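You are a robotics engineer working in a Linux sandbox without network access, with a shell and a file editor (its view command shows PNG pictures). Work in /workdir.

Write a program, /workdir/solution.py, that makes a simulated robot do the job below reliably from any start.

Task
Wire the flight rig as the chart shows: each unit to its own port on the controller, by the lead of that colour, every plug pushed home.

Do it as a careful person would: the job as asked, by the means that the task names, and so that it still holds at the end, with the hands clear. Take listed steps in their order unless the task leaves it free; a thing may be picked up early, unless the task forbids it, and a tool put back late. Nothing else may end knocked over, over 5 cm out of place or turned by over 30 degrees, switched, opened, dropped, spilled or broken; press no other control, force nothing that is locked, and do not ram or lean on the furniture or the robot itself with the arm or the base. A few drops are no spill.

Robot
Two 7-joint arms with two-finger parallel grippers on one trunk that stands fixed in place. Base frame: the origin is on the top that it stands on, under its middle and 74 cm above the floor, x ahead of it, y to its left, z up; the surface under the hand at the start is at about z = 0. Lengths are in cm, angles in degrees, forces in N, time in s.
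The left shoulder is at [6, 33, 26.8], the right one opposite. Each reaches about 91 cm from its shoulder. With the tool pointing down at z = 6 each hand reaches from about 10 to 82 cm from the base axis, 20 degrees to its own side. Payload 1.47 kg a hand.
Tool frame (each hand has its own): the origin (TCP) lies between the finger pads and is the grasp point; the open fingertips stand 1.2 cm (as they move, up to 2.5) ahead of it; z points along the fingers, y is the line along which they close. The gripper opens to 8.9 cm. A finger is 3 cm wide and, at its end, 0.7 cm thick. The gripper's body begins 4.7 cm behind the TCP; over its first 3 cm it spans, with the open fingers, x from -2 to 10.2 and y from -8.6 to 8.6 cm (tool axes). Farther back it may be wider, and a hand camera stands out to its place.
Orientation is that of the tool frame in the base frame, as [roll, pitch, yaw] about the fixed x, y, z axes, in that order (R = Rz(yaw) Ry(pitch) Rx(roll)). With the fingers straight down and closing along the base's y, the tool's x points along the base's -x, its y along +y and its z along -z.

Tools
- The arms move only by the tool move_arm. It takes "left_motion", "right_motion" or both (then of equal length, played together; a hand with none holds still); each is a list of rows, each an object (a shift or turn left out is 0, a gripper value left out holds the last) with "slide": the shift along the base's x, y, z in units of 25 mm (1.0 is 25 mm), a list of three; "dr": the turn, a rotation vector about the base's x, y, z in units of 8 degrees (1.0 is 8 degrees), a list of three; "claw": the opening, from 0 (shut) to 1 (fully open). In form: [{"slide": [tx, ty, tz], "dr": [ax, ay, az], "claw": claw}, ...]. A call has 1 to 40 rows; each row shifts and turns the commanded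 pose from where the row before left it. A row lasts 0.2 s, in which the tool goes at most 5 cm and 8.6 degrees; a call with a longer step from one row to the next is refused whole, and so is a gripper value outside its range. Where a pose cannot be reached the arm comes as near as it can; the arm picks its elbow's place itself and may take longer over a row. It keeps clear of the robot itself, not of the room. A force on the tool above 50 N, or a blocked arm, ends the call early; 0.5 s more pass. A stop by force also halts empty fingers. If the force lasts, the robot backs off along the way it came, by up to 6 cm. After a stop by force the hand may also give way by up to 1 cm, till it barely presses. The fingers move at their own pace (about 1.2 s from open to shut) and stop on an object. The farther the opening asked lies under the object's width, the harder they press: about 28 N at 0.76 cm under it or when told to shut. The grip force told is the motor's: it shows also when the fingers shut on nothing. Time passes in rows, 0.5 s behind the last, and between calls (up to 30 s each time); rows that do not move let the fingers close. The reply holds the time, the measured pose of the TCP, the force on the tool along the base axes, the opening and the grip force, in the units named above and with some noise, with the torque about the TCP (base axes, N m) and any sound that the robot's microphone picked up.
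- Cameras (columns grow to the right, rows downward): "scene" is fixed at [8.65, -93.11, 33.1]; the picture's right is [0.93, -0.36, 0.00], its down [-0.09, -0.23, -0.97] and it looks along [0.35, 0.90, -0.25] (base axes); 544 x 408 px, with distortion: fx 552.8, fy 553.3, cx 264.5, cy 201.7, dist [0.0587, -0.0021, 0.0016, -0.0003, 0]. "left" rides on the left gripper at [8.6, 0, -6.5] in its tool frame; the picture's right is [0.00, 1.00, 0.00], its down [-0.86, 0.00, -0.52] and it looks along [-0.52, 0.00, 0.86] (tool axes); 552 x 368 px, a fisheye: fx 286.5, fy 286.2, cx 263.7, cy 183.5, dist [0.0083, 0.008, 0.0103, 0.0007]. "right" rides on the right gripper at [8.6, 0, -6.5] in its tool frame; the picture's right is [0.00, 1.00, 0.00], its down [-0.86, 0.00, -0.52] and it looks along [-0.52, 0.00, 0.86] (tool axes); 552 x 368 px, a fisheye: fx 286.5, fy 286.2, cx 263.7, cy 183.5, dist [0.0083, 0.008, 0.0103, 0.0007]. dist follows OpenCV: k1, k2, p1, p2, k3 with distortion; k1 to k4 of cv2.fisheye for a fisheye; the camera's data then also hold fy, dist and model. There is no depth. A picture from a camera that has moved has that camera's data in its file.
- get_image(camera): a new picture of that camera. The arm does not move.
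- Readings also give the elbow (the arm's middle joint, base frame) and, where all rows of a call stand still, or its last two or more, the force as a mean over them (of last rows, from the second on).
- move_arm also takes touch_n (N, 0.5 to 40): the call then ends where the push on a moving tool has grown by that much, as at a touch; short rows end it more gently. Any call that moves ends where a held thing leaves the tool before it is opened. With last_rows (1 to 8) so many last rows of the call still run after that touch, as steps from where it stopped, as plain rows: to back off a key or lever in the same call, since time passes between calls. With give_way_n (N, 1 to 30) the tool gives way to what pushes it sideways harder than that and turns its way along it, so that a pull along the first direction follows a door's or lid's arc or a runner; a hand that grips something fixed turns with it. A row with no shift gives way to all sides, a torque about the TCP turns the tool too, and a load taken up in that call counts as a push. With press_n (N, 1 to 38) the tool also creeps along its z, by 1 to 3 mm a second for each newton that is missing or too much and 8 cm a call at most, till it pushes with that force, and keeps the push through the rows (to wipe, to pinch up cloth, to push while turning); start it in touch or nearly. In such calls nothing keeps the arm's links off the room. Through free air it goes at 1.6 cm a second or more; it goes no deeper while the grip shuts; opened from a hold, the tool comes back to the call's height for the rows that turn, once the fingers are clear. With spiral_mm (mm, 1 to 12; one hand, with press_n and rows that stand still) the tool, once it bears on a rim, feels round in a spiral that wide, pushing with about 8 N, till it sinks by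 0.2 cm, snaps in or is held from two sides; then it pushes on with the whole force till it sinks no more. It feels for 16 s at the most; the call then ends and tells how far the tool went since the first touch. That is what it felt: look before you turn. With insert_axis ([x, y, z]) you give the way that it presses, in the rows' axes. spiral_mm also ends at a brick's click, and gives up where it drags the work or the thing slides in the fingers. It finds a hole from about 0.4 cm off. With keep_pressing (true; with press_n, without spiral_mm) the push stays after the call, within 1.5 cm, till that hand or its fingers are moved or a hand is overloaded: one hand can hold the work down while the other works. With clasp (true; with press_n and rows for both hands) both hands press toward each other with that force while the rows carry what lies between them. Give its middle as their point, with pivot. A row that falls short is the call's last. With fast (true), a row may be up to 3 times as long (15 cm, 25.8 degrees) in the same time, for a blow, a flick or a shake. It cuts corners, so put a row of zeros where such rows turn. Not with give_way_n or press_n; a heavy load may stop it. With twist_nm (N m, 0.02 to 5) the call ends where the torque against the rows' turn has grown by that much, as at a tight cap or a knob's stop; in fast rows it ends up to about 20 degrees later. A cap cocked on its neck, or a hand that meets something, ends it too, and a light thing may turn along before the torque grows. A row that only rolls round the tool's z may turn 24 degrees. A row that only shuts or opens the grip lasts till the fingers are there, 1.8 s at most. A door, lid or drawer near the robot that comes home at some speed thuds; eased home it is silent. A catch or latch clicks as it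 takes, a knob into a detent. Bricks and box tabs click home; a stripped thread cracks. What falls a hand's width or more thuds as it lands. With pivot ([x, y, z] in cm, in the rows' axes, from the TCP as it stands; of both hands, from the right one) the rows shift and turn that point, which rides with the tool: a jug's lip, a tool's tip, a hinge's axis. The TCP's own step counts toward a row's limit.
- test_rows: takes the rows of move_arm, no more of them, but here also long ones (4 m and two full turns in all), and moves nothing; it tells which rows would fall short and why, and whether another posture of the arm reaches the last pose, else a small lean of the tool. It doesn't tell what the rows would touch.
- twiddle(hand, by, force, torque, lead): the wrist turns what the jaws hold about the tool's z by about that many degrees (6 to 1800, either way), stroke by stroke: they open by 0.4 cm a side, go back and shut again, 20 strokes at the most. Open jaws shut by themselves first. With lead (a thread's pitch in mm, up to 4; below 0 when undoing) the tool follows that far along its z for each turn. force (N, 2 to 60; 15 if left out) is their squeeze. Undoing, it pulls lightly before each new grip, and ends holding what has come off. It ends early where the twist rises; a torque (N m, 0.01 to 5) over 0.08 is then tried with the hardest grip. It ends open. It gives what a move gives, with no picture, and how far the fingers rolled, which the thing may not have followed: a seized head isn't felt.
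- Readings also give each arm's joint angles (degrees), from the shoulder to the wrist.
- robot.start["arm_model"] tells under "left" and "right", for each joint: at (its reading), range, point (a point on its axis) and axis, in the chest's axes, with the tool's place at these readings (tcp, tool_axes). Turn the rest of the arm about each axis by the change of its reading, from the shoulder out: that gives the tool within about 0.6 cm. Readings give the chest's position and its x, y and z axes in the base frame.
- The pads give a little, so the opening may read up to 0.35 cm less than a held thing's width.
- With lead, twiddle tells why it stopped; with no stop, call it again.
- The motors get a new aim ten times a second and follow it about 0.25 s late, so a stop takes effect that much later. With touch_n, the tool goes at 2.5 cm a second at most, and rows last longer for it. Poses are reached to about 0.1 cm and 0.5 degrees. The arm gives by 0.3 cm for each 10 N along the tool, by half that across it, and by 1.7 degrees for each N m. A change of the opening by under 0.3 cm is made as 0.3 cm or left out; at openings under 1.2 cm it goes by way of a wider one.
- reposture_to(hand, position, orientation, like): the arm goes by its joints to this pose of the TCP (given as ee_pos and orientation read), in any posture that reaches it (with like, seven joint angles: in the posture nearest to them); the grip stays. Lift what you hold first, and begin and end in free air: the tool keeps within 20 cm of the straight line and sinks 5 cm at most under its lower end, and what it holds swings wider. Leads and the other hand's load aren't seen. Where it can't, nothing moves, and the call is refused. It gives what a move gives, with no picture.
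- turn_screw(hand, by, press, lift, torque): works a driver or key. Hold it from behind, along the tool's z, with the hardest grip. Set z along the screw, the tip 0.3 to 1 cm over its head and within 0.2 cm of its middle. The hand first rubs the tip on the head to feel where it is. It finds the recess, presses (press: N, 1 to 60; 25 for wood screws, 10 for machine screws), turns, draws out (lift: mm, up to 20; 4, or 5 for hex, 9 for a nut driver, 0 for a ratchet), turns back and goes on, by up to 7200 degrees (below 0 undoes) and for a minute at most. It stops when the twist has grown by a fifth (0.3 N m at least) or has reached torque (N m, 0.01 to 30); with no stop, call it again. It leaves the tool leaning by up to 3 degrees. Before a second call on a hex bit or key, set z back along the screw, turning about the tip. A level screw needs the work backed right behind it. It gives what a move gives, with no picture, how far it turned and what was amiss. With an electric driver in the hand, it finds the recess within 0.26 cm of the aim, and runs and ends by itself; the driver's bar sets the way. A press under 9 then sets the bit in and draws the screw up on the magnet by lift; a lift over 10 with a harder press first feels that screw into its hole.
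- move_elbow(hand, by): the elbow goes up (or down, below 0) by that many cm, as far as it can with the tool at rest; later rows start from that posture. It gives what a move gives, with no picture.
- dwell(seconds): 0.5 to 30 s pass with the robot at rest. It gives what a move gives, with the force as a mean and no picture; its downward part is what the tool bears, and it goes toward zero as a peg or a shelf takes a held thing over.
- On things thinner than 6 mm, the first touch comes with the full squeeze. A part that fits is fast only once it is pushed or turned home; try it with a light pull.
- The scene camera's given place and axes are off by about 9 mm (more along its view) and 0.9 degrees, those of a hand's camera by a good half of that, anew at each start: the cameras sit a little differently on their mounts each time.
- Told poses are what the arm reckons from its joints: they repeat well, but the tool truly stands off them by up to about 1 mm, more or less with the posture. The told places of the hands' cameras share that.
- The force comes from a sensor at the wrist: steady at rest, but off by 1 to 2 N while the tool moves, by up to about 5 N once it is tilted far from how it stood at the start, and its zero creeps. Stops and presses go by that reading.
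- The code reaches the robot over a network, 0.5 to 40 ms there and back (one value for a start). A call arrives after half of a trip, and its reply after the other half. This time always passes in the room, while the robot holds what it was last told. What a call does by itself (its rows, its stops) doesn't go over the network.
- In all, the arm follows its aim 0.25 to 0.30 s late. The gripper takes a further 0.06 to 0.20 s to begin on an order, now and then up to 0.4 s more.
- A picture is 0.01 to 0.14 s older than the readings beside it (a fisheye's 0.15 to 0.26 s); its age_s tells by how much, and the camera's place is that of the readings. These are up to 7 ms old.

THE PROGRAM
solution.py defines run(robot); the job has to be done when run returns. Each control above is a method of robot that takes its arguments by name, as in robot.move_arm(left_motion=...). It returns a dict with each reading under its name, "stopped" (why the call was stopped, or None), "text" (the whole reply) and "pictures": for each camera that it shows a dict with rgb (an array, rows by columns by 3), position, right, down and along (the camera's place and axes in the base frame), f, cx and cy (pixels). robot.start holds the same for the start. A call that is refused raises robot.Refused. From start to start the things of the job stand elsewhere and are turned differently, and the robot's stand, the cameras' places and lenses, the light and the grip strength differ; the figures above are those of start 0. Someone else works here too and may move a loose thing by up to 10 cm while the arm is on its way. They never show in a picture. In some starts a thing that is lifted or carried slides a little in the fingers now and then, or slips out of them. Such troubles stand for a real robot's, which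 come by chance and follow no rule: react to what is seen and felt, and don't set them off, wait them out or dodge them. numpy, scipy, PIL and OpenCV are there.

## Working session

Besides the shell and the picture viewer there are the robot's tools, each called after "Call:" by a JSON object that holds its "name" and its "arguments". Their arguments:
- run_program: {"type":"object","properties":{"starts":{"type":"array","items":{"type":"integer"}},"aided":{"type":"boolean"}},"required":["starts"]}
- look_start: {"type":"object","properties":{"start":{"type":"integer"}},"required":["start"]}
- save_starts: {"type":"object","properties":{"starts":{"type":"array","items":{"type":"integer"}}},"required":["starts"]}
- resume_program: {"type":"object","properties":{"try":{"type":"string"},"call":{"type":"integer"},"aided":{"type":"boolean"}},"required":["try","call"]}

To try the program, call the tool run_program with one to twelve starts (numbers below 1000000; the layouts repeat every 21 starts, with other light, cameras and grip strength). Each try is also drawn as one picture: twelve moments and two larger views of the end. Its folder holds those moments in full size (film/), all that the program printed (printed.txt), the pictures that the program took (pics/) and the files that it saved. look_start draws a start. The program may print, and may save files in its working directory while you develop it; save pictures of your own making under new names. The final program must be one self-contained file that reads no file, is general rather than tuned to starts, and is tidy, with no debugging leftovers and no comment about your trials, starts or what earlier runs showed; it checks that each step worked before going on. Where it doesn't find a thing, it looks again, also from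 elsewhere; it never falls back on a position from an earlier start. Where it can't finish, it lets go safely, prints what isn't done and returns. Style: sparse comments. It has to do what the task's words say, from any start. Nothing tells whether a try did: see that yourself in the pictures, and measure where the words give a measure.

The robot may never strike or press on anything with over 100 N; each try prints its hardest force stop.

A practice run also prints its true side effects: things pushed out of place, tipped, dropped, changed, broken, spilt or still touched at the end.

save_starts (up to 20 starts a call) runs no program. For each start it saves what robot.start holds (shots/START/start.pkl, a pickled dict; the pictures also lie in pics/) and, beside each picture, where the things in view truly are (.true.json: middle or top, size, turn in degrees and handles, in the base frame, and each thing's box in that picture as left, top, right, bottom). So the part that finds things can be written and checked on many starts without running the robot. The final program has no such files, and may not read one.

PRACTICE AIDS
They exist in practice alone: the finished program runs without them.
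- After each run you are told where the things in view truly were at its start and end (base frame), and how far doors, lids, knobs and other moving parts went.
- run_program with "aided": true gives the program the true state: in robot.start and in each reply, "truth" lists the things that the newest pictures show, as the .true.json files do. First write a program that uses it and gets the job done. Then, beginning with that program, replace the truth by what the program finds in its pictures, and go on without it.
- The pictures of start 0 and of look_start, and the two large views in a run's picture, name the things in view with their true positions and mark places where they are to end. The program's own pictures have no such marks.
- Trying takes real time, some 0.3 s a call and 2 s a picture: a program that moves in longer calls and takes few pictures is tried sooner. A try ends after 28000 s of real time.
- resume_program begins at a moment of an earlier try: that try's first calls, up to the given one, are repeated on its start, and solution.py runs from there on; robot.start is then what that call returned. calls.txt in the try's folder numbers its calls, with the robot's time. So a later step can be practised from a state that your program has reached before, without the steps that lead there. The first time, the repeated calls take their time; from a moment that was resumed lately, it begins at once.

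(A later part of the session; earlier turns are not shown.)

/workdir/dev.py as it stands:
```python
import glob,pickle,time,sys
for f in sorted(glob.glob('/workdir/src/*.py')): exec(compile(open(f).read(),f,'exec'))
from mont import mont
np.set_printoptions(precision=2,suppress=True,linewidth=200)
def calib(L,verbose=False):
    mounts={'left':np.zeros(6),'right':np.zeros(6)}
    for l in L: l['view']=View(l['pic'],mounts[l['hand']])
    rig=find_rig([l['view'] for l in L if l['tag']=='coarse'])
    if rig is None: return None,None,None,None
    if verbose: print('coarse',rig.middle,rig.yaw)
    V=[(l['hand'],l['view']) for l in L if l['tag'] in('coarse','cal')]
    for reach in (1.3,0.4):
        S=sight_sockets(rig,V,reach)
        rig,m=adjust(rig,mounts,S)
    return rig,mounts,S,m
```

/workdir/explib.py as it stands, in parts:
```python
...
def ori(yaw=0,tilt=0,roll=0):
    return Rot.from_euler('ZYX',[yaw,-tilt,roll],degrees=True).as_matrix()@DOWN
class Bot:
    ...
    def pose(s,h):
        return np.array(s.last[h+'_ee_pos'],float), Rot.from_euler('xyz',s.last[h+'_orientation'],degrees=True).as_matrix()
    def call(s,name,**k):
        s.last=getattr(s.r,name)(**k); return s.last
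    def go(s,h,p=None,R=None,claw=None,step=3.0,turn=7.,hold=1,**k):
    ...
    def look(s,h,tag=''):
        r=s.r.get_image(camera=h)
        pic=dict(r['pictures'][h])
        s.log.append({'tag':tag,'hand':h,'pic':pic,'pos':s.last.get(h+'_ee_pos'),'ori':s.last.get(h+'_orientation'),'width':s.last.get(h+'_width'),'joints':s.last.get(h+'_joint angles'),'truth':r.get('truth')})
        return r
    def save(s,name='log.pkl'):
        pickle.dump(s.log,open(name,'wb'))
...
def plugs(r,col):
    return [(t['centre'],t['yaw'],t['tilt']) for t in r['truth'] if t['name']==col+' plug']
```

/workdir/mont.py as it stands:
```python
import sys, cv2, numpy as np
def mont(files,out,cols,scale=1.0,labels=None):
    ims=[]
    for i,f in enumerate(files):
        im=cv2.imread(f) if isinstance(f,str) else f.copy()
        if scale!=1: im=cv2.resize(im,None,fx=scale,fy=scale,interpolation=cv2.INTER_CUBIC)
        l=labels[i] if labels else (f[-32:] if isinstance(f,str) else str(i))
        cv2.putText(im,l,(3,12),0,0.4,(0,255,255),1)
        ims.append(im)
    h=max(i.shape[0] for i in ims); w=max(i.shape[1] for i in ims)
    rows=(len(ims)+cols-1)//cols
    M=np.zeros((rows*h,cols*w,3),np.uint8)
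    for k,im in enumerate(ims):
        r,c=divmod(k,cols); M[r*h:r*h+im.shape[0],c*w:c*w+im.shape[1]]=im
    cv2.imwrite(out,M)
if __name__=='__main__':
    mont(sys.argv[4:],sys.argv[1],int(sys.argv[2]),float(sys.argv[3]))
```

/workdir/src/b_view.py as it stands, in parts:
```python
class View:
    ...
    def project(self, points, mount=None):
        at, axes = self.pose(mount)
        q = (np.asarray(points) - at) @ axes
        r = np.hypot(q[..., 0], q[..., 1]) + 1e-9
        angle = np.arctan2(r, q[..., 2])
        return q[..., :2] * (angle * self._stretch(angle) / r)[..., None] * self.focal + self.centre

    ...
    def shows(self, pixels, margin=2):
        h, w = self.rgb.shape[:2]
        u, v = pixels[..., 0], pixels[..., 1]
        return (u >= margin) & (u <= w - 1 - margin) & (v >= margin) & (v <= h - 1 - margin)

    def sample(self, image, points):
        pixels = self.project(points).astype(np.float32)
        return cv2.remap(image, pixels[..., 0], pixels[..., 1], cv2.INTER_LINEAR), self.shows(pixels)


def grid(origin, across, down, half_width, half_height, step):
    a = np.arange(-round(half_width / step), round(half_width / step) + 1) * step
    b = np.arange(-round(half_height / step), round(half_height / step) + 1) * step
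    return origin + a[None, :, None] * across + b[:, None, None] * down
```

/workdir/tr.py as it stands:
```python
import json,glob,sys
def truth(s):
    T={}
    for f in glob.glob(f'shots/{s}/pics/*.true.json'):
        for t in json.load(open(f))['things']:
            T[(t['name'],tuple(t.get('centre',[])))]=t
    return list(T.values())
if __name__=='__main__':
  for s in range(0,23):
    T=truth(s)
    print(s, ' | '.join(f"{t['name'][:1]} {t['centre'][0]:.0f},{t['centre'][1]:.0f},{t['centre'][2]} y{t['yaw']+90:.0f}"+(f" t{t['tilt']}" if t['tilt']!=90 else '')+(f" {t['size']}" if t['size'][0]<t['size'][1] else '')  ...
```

View /workdir/v/a.png

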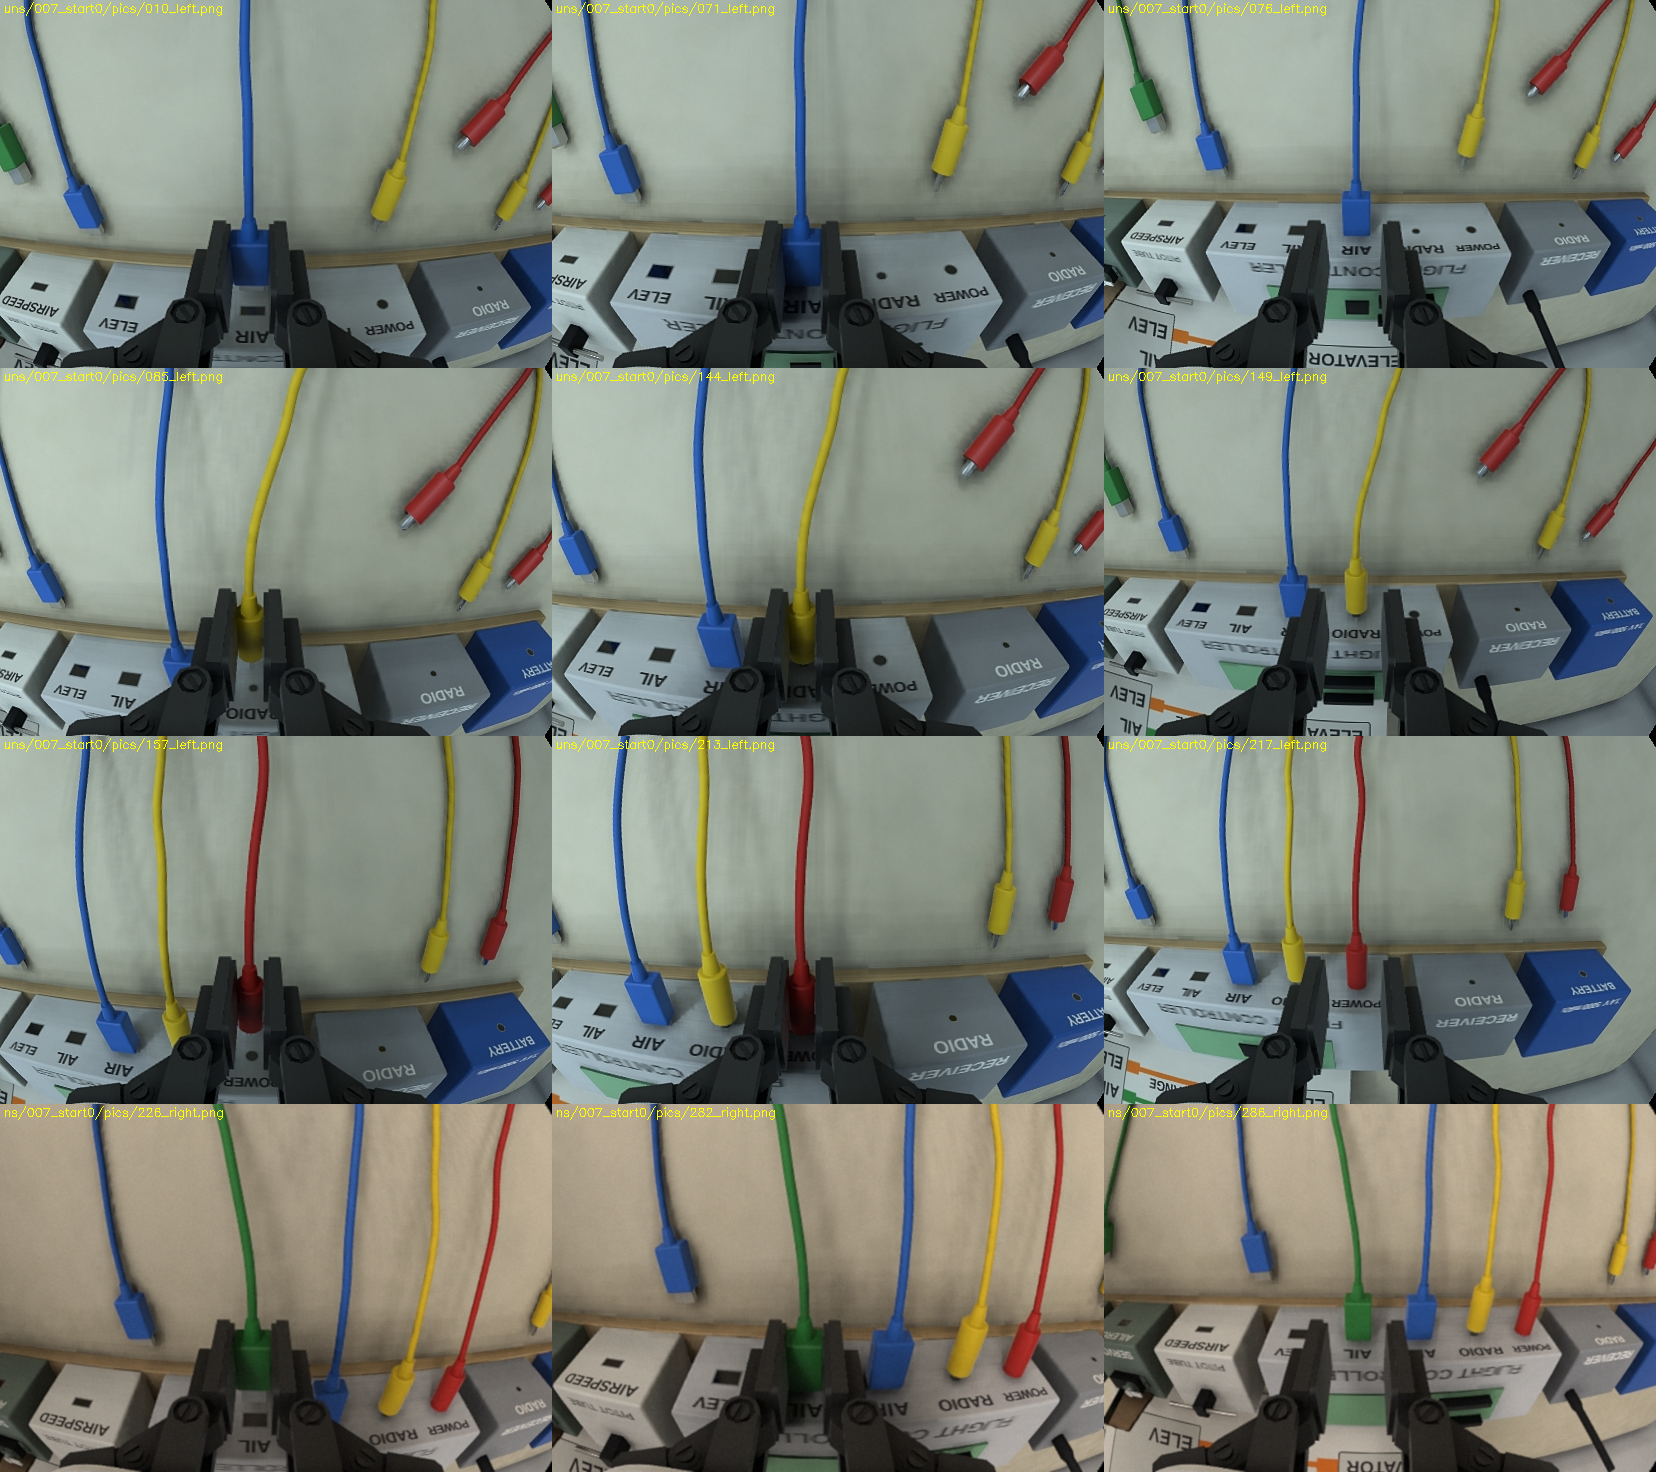

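```bash
cd /workdir; grep -E '^(yellow|red|green|  in|   \(|\[\()' runs/007_start0/printed.txt | sed -n '/^yellow/,/^red/p' | cut -c1-110; sed -i "/if e>0.3: print/d" explib.py
cat > e5.py <<'E'
def extra(r): return [l[:330] for l in r['text'].split('\n') if l.split(':')[0] not in r or 'heard' in l]
def settle(b,h,p,R,n=4):
    for k in range(n):
        b.cmd[h]=b.pose(h); b.go(h,p,R,hold=2,step=2)
        if np.abs(b.pose(h)[0]-p).max()<0.04: break
    return k
def run(robot):
    b=Bot(robot)
    b.go('right',[30,-40,25],ori())
    h='left'
    for mode,col,c,yaw,tip,hh,sy in (('own','yellow',(39,9),-7,1.4,1.3,3.8),('spiral','blue',(38.9,1.1),5,.9,1.1,0),('press','red',(33.9,14.3),-38,.9,1.3,7.6)):
        a=np.radians(yaw); u=np.array([np.cos(a),np.sin(a),0]); tot=3.7+tip
        g=np.array([*c,0])+u*(tot/2-tip-1.9)
        b.cmd[h]=b.pose(h); b.go(h,g+[0,0,10],ori(yaw),claw=0.3)
        b.go(h,g+[0,0,3.2],step=1,hold=2); settle(b,h,g+[0,0,2.68],ori(yaw))
        r=b.go(h,claw=0,hold=3); z0=r[h+'_ee_pos'][2]
        b.go(h,b.cmd[h][0]+[0,0,6],step=1)
        T=np.array([44-tip-1.9,1.2+sy,4.5-hh/2+z0])
        b.cmd[h]=b.pose(h); b.go(h,T+[-2,0,2],ori()); 
        off=np.array([-.4,.25,.25]) if mode=='spiral' else np.array([-.4,0,0])
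        print(col,mode,settle(b,h,T+off,ori()),(b.pose(h)[0]-T).round(2))
        F0=np.array(b.last[h+'_contact_force'])
        def st(r): print('  ',r['clock'],(b.pose(h)[0]-T).round(2),r[h+'_orientation'],r[h+'_contact_force'],r[h+'_moment'],r['stopped'],extra(r))
        if mode=='own':
            for k in range(22):
                F=np.array(b.last[h+'_contact_force'])-F0
                w=Rot.from_matrix(ori()@b.pose(h)[1].T).as_rotvec(degrees=True)
                d=np.array([.25,0.025*F[1],0.025*F[2]])
                r=b.call('move_arm',left_motion=[{'slide':list(d/2.5),'dr':list(.7*w/8)}]+[{'slide':[0,0,0]}]*2); st(r)
                if 'snap' in r['text'] or r[h+'_contact_force'][0]<-32: break
        else:
            try:
                k=dict(spiral_mm=5) if mode=='spiral' else {}
                r=b.call('move_arm',left_motion=[{'slide':[0,0,0]}]*12,press_n=24,insert_axis=[1,0,0],**k); st(r)
            except robot.Refused as e: print(e)
        r=b.look(h,'in'); print(plugs(r,col))
        b.cmd[h]=b.pose(h)
        r=b.go(h,claw=0.27,hold=4); st(r)
        r=b.go(h,b.pose(h)[0]+[-1,0,5])
        r=b.look(h,'end'); print(plugs(r,col))
    b.save()
E
cat explib.py e5.py > solution.py
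```

```text
yellow w 1.29 [38.44, 4.92, 6.42] [([39.7, 20.1, 0.7], -99.0, 90), ([39.4, 4.9, 4.5], -90.0, 90)]
   (-0.3, 0) [-0.55 -0.26 -0.07] [-0.24 -0.28 -0.14] [-8.7, 0.3, 1.9] 
   (-0.2, 0) [-0.58 -0.23 -0.08] [-0.23 -0.18 -0.13] [-8.1, 1.4, 2.4] 
   (-0.1, 0) [-0.65 -0.11 -0.08] [-0.15 -0.06 -0.09] [-7.1, 1.9, 3.5] 
   (0.1, 0) [-0.61  0.1  -0.12] [ 0.08  0.08 -0.02] [-2.9, -0.3, 1.1] 
   (0.2, 0) [-0.65  0.18 -0.08] [ 0.06  0.09 -0.03] [-2.3, -1.2, 1.2] 
   (0.3, 0) [-0.64  0.33 -0.07] [ 0.04  0.12 -0.04] [-3.2, -2.6, 0.9] 
   (0, -0.3) [-0.69  0.04 -0.4 ] [-0.24  0.   -0.42] [-6.0, 0.6, 1.1] 
   (0, -0.2) [-0.68  0.04 -0.26] [-0.26 -0.01 -0.32] [-6.5, 0.6, 2.0] 
   (0, -0.1) [-0.7   0.01 -0.14] [-0.16  0.04 -0.13] [-5.3, 0.9, 2.5] 
   (0, 0.1) [-0.78  0.05  0.03] [-0.04  0.08  0.01] [-2.0, 1.2, -1.4] 
   (0, 0.2) [-0.79  0.05  0.14] [-0.08  0.04  0.06] [-2.4, 0.9, -1.7] 
   (0, 0.3) [-0.75  0.01  0.25] [-0.16  0.04  0.12] [-3.2, -0.2, -0.9] 
  in 1 [-0.54  0.06 -0.08] [0.1, 0.1, 0.1] []
  in 2 [-0.3   0.05 -0.12] [-0.1, 0.0, 0.1] []
  in 3 [-0.13  0.05 -0.1 ] [-2.8, 0.5, 1.1] []
  in 4 [-0.13  0.05 -0.09] [-7.8, 1.3, 3.6] []
  in 5 [-0.12  0.05 -0.08] [-12.2, 1.8, 5.6] []
  in 6 [-0.1   0.04 -0.1 ] [-17.7, 2.6, 7.7] []
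  in 7 [-0.03  0.04 -0.22] [-20.3, 2.2, 6.9] []
  in 8 [ 0.62  0.09 -0.25] [-10.9, 1.5, 1.5] []
  in 9 [ 0.62  0.09 -0.25] [-15.7, 2.9, 4.6] []
  in 10 [ 0.63  0.09 -0.24] [-20.2, 3.5, 6.6] []
  in 11 [ 0.71  0.07 -0.27] [-24.5, 4.2, 8.4] []
  in 12 [ 0.75  0.07 -0.3 ] [-27.6, 4.5, 9.1] []
[([39.7, 20.1, 0.7], -99.0, 90), ([42.3, 5.0, 4.3], -90.0, 95)]
[([39.7, 20.1, 0.7], -99.0, 90), ([42.2, 5.0, 4.4], -90.0, 92)]
red w 1.29 [38.69, 8.78, 6.22] [([38.8, 25.2, 0.7], -83.0, 90), ([39.7, 8.8, 4.3], -90.0, 90)]
```

Call:
{"name": "run_program", "arguments": {"starts": [0], "aided": true}}

```text
start 0: the program ran to its end; ended at 83 s after 58 calls; force stops 0; side effects: none; picture: runs/008_start0/film.png
truly, at the start (base frame, cm): red rig lead middle [26.2, 26.0, 0.3]; red plug middle [38.4, 25.2, 0.7], turned -123.0 degrees; red plug middle [33.9, 14.3, 0.6], turned -128.0 degrees; yellow rig lead middle [27.5, 15.7, 0.2]; yellow plug middle [39.7, 20.1, 0.7], turned -99.0 degrees; yellow plug middle [39.0, 9.0, 0.7], turned -97.0 degrees; blue rig lead middle [27.8, -5.5, 0.2]; blue plug middle [39.9, -9.9, 0.6], turned -85.0 degrees; blue plug middle [38.9, 1.1, 0.6], turned -85.0 degrees; green rig lead middle [24.9, -22.5, 0.2]; green plug middle [37.6, -25.7, 0.7], turned -79.0 degrees; green plug middle [35.5, -14.9, 0.7], turned -79.0 degrees; orange rig lead middle [26.4, -36.8, 0.2]; orange plug middle [38.2, -42.4, 0.7], turned -91.0 degrees; orange plug middle [38.3, -31.4, 0.7], turned -91.0 degrees; wiring chart middle [65.6, -13.4, 13.3], turned -92.0 degrees
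truly, at the end (base frame, cm): red rig lead middle [29.5, 15.5, 1.4]; red plug middle [38.8, 25.3, 0.7], turned -81.0 degrees; red plug middle [42.6, 8.8, 4.5], turned -90.0 degrees; yellow rig lead middle [29.8, 11.0, 1.2]; yellow plug middle [39.8, 20.3, 0.7], turned -79.0 degrees; yellow plug middle [42.9, 5.0, 4.5], turned -90.0 degrees; blue rig lead middle [29.8, -4.0, 1.4]; blue plug middle [39.9, -9.9, 0.6], turned -85.0 degrees; blue plug middle [42.6, 1.2, 4.6], turned -90.0 degrees; green rig lead middle [24.9, -22.5, 0.2]; green plug middle [37.6, -25.7, 0.7], turned -79.0 degrees; green plug middle [35.5, -14.9, 0.7], turned -79.0 degrees; orange rig lead middle [26.4, -36.8, 0.2]; orange plug middle [38.2, -42.4, 0.7], turned -91.0 degrees; orange plug middle [38.3, -31.4, 0.7], turned -91.0 degrees; wiring chart middle [65.6, -13.4, 13.3], turned -92.0 degrees
yellow own 2 [-0.41 -0.03  0.02]
   21.2 [-0.15 -0.01 -0.01] [179.8, 0.0, -179.9] [-0.1, 0.1, 0.1] [0.0, -0.03, 0.0] None []
   22.3 [ 0.16  0.03 -0.02] [-179.6, 0.1, 179.8] [-1.1, -1.1, 0.3] [-0.09, 0.03, -0.06] None []
   23.5 [ 0.27 -0.03 -0.01] [179.8, 0.0, 179.8] [-2.6, 0.4, -1.4] [0.02, 0.08, 0.01] None []
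   24.6 [ 0.46 -0.04  0.01] [179.8, -0.2, -179.8] [-5.9, 0.9, 1.4] [0.03, 0.06, 0.03] None []
   25.8 [ 0.72 -0.03 -0.02] [-179.9, 0.1, -180.0] [-2.9, -1.0, -2.5] [0.0, 0.12, -0.03] None []
   26.9 [ 0.81 -0.05 -0.02] [179.9, 0.0, -179.9] [-8.3, 1.7, 2.2] [0.03, 0.1, 0.05] None []
   28.0 [ 0.88 -0.01 -0.02] [179.9, -0.2, 179.7] [-10.4, 1.4, 3.2] [0.02, 0.13, 0.04] None []
   29.2 [ 0.94 -0.01 -0.02] [180.0, -0.2, 179.8] [-13.7, 1.1, 3.0] [0.02, 0.18, 0.03] None []
   30.3 [ 1.39 -0.01  0.  ] [-179.9, -0.1, 179.8] [-9.0, -0.8, -0.7] [-0.01, 0.18, -0.01] None ['heard: snap']
[([39.7, 20.1, 0.7], -99.0, 90), ([42.9, 5.0, 4.5], -90.0, 90)]
   32.7 [ 1.39 -0.01  0.  ] [-180.0, -0.2, 179.8] [0.0, -0.1, 0.1] [0.02, -0.01, 0.0] None []
[([39.7, 20.1, 0.7], -99.0, 90), ([42.9, 5.0, 4.5], -90.0, 90)]
blue spiral 0 [-0.36  0.24  0.24]
   54.8 [ 1.   -0.04  0.26] [179.5, -4.6, 179.9] [-1.4, 0.2, 0.7] [-0.02, -0.08, 0.0] stopped in row 12 (left hand): it sank and bears again, or is held from two sides; the commanded pose is now the measured one ['heard: snap']
[([39.9, -9.9, 0.6], -85.0, 90), ([42.6, 1.2, 4.7], -90.0, 84)]
   56.5 [ 0.99 -0.04  0.25] [179.4, -4.6, 179.9] [-0.2, -0.1, 0.0] [0.02, -0.03, 0.0] None []
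[([39.9, -9.9, 0.6], -85.0, 90), ([42.6, 1.2, 4.6], -90.0, 87)]
red press 2 [-0.37  0.01  0.02]
   79.4 [ 1.07 -0.05 -0.06] [179.5, -1.3, 179.8] [-23.8, 3.4, 12.3] [0.07, 0.21, 0.1] None ['heard: snap']
[([38.8, 25.3, 0.7], -81.0, 90), ([42.6, 8.8, 4.5], -90.0, 90)]
   81.8 [ 1.06 -0.04 -0.06] [179.5, -1.4, 179.8] [-0.1, -0.1, 0.1] [0.03, -0.03, 0.0] None []
[([38.8, 25.3, 0.7], -81.0, 90), ([42.6, 8.8, 4.5], -90.0, 90)]
```

```bash
cd /workdir; head -22 runs/008_start0/printed.txt | cut -c1-150
```

```text
yellow own 2 [-0.41 -0.03  0.02]
   21.2 [-0.15 -0.01 -0.01] [179.8, 0.0, -179.9] [-0.1, 0.1, 0.1] [0.0, -0.03, 0.0] None []
   22.3 [ 0.16  0.03 -0.02] [-179.6, 0.1, 179.8] [-1.1, -1.1, 0.3] [-0.09, 0.03, -0.06] None []
   23.5 [ 0.27 -0.03 -0.01] [179.8, 0.0, 179.8] [-2.6, 0.4, -1.4] [0.02, 0.08, 0.01] None []
   24.6 [ 0.46 -0.04  0.01] [179.8, -0.2, -179.8] [-5.9, 0.9, 1.4] [0.03, 0.06, 0.03] None []
   25.8 [ 0.72 -0.03 -0.02] [-179.9, 0.1, -180.0] [-2.9, -1.0, -2.5] [0.0, 0.12, -0.03] None []
   26.9 [ 0.81 -0.05 -0.02] [179.9, 0.0, -179.9] [-8.3, 1.7, 2.2] [0.03, 0.1, 0.05] None []
   28.0 [ 0.88 -0.01 -0.02] [179.9, -0.2, 179.7] [-10.4, 1.4, 3.2] [0.02, 0.13, 0.04] None []
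   29.2 [ 0.94 -0.01 -0.02] [180.0, -0.2, 179.8] [-13.7, 1.1, 3.0] [0.02, 0.18, 0.03] None []
   30.3 [ 1.39 -0.01  0.  ] [-179.9, -0.1, 179.8] [-9.0, -0.8, -0.7] [-0.01, 0.18, -0.01] None ['heard: snap']
[([39.7, 20.1, 0.7], -99.0, 90), ([42.9, 5.0, 4.5], -90.0, 90)]
   32.7 [ 1.39 -0.01  0.  ] [-180.0, -0.2, 179.8] [0.0, -0.1, 0.1] [0.02, -0.01, 0.0] None []
[([39.7, 20.1, 0.7], -99.0, 90), ([42.9, 5.0, 4.5], -90.0, 90)]
blue spiral 0 [-0.36  0.24  0.24]
   54.8 [ 1.   -0.04  0.26] [179.5, -4.6, 179.9] [-1.4, 0.2, 0.7] [-0.02, -0.08, 0.0] stopped in row 12 (left hand): it sank and bears again, or is he
[([39.9, -9.9, 0.6], -85.0, 90), ([42.6, 1.2, 4.7], -90.0, 84)]
   56.5 [ 0.99 -0.04  0.25] [179.4, -4.6, 179.9] [-0.2, -0.1, 0.0] [0.02, -0.03, 0.0] None []
[([39.9, -9.9, 0.6], -85.0, 90), ([42.6, 1.2, 4.6], -90.0, 87)]
red press 2 [-0.37  0.01  0.02]
   79.4 [ 1.07 -0.05 -0.06] [179.5, -1.3, 179.8] [-23.8, 3.4, 12.3] [0.07, 0.21, 0.1] None ['heard: snap']
[([38.8, 25.3, 0.7], -81.0, 90), ([42.6, 8.8, 4.5], -90.0, 90)]
   81.8 [ 1.06 -0.04 -0.06] [179.5, -1.4, 179.8] [-0.1, -0.1, 0.1] [0.03, -0.03, 0.0] None []
```

```bash
cd /workdir; cat > t6.py <<'E'
from dev import *
from tr import truth
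import colorsys
ims=[]; C={}
for s in [0,1,2,5,6,9,11,12,13,15,17,18]:
    L=pickle.load(open(f'runs/006_start{s}/log.pkl','rb'))
    rig,mounts,S,m=calib(L)
    pickle.dump((rig.middle,rig.yaw,rig.offsets,mounts),open(f'runs/006_start{s}/cal.pkl','wb'))
    G=grid(np.array([29,0,0.6]),np.array([0,-1,0]),np.array([-1,0,0]),48,17,0.1)
    best=np.full(G.shape[:2],1e9); out=np.zeros(G.shape,np.uint8)
    for l in L:
        if l['tag']!='top': continue
        v=l['view']; im,seen=v.sample(v.rgb,G); d=np.where(seen,np.linalg.norm(G-v.pose()[0],axis=2),1e9)
        out[d<best]=im[d<best]; best=np.minimum(best,d)
        tab=np.median(im[seen&(d<32)],axis=0)
        for t in truth(s):
            if 'plug' in t['name']:
                p=np.array(t['centre'])+[0,0,.5]; px=v.project(p)
                if v.shows(px) and np.linalg.norm(p-v.pose()[0])<33:
                    c=v.rgb[int(round(px[1])),int(round(px[0]))].astype(float); C.setdefault(t['name'],[]).append(np.r_[c,tab])
    if s in (1,2,6,9,11,13,15,17): ims.append(out[...,::-1])
mont(ims,'v/a.png',2)
for k,c in C.items():
    c=np.array(c); 
    for nm,x in (('raw',c[:,:3]),('wb',c[:,:3]/c[:,3:]*[1,.94,.8]*c[:,3:4])):
        h=np.array([colorsys.rgb_to_hsv(*q) for q in x]); hue=(h[:,0]*360+30)%360-30
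        print(k,nm,len(c),'hue',np.percentile(hue,[0,5,50,95,100]).round(),'sat',np.percentile(h[:,1],[0,5,50,100]),'v',np.percentile(h[:,2],[0,50,100]).round())
T=np.concatenate([np.array(c)[:,3:] for c in C.values()]); print(np.percentile(T/T[:,:1],[0,50,100],axis=0),np.percentile(T[:,0],[0,50,100]))
E
python3 t6.py
```

```text
red plug raw 33 hue [0. 1. 2. 4. 4.] sat [0.66 0.67 0.73 0.8 ] v [ 93. 124. 156.]
red plug wb 33 hue [1. 1. 3. 4. 4.] sat [0.66 0.67 0.75 0.8 ] v [ 93. 124. 156.]
yellow plug raw 39 hue [43. 43. 48. 55. 56.] sat [0.69 0.72 0.78 0.82] v [137. 170. 206.]
yellow plug wb 39 hue [46. 46. 47. 48. 49.] sat [0.73 0.74 0.79 0.82] v [137. 170. 206.]
blue plug raw 32 hue [217. 217. 219. 220. 220.] sat [0.64 0.66 0.7  0.76] v [ 97. 140. 182.]
blue plug wb 32 hue [217. 217. 218. 220. 220.] sat [0.64 0.66 0.69 0.75] v [ 92. 137. 172.]
green plug raw 37 hue [120. 120. 125. 131. 131.] sat [0.44 0.48 0.54 0.61] v [ 81. 102. 131.]
green plug wb 37 hue [121. 121. 124. 125. 126.] sat [0.49 0.49 0.53 0.58] v [ 79. 105. 128.]
orange plug raw 28 hue [21. 21. 24. 26. 27.] sat [0.77 0.78 0.82 0.85] v [133. 166. 221.]
orange plug wb 28 hue [22. 22. 24. 25. 25.] sat [0.78 0.79 0.82 0.85] v [133. 166. 221.]
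[[1.   0.87 0.75]
 [1.   0.95 0.81]
 [1.   1.07 0.99]] [120. 151. 188.]
```

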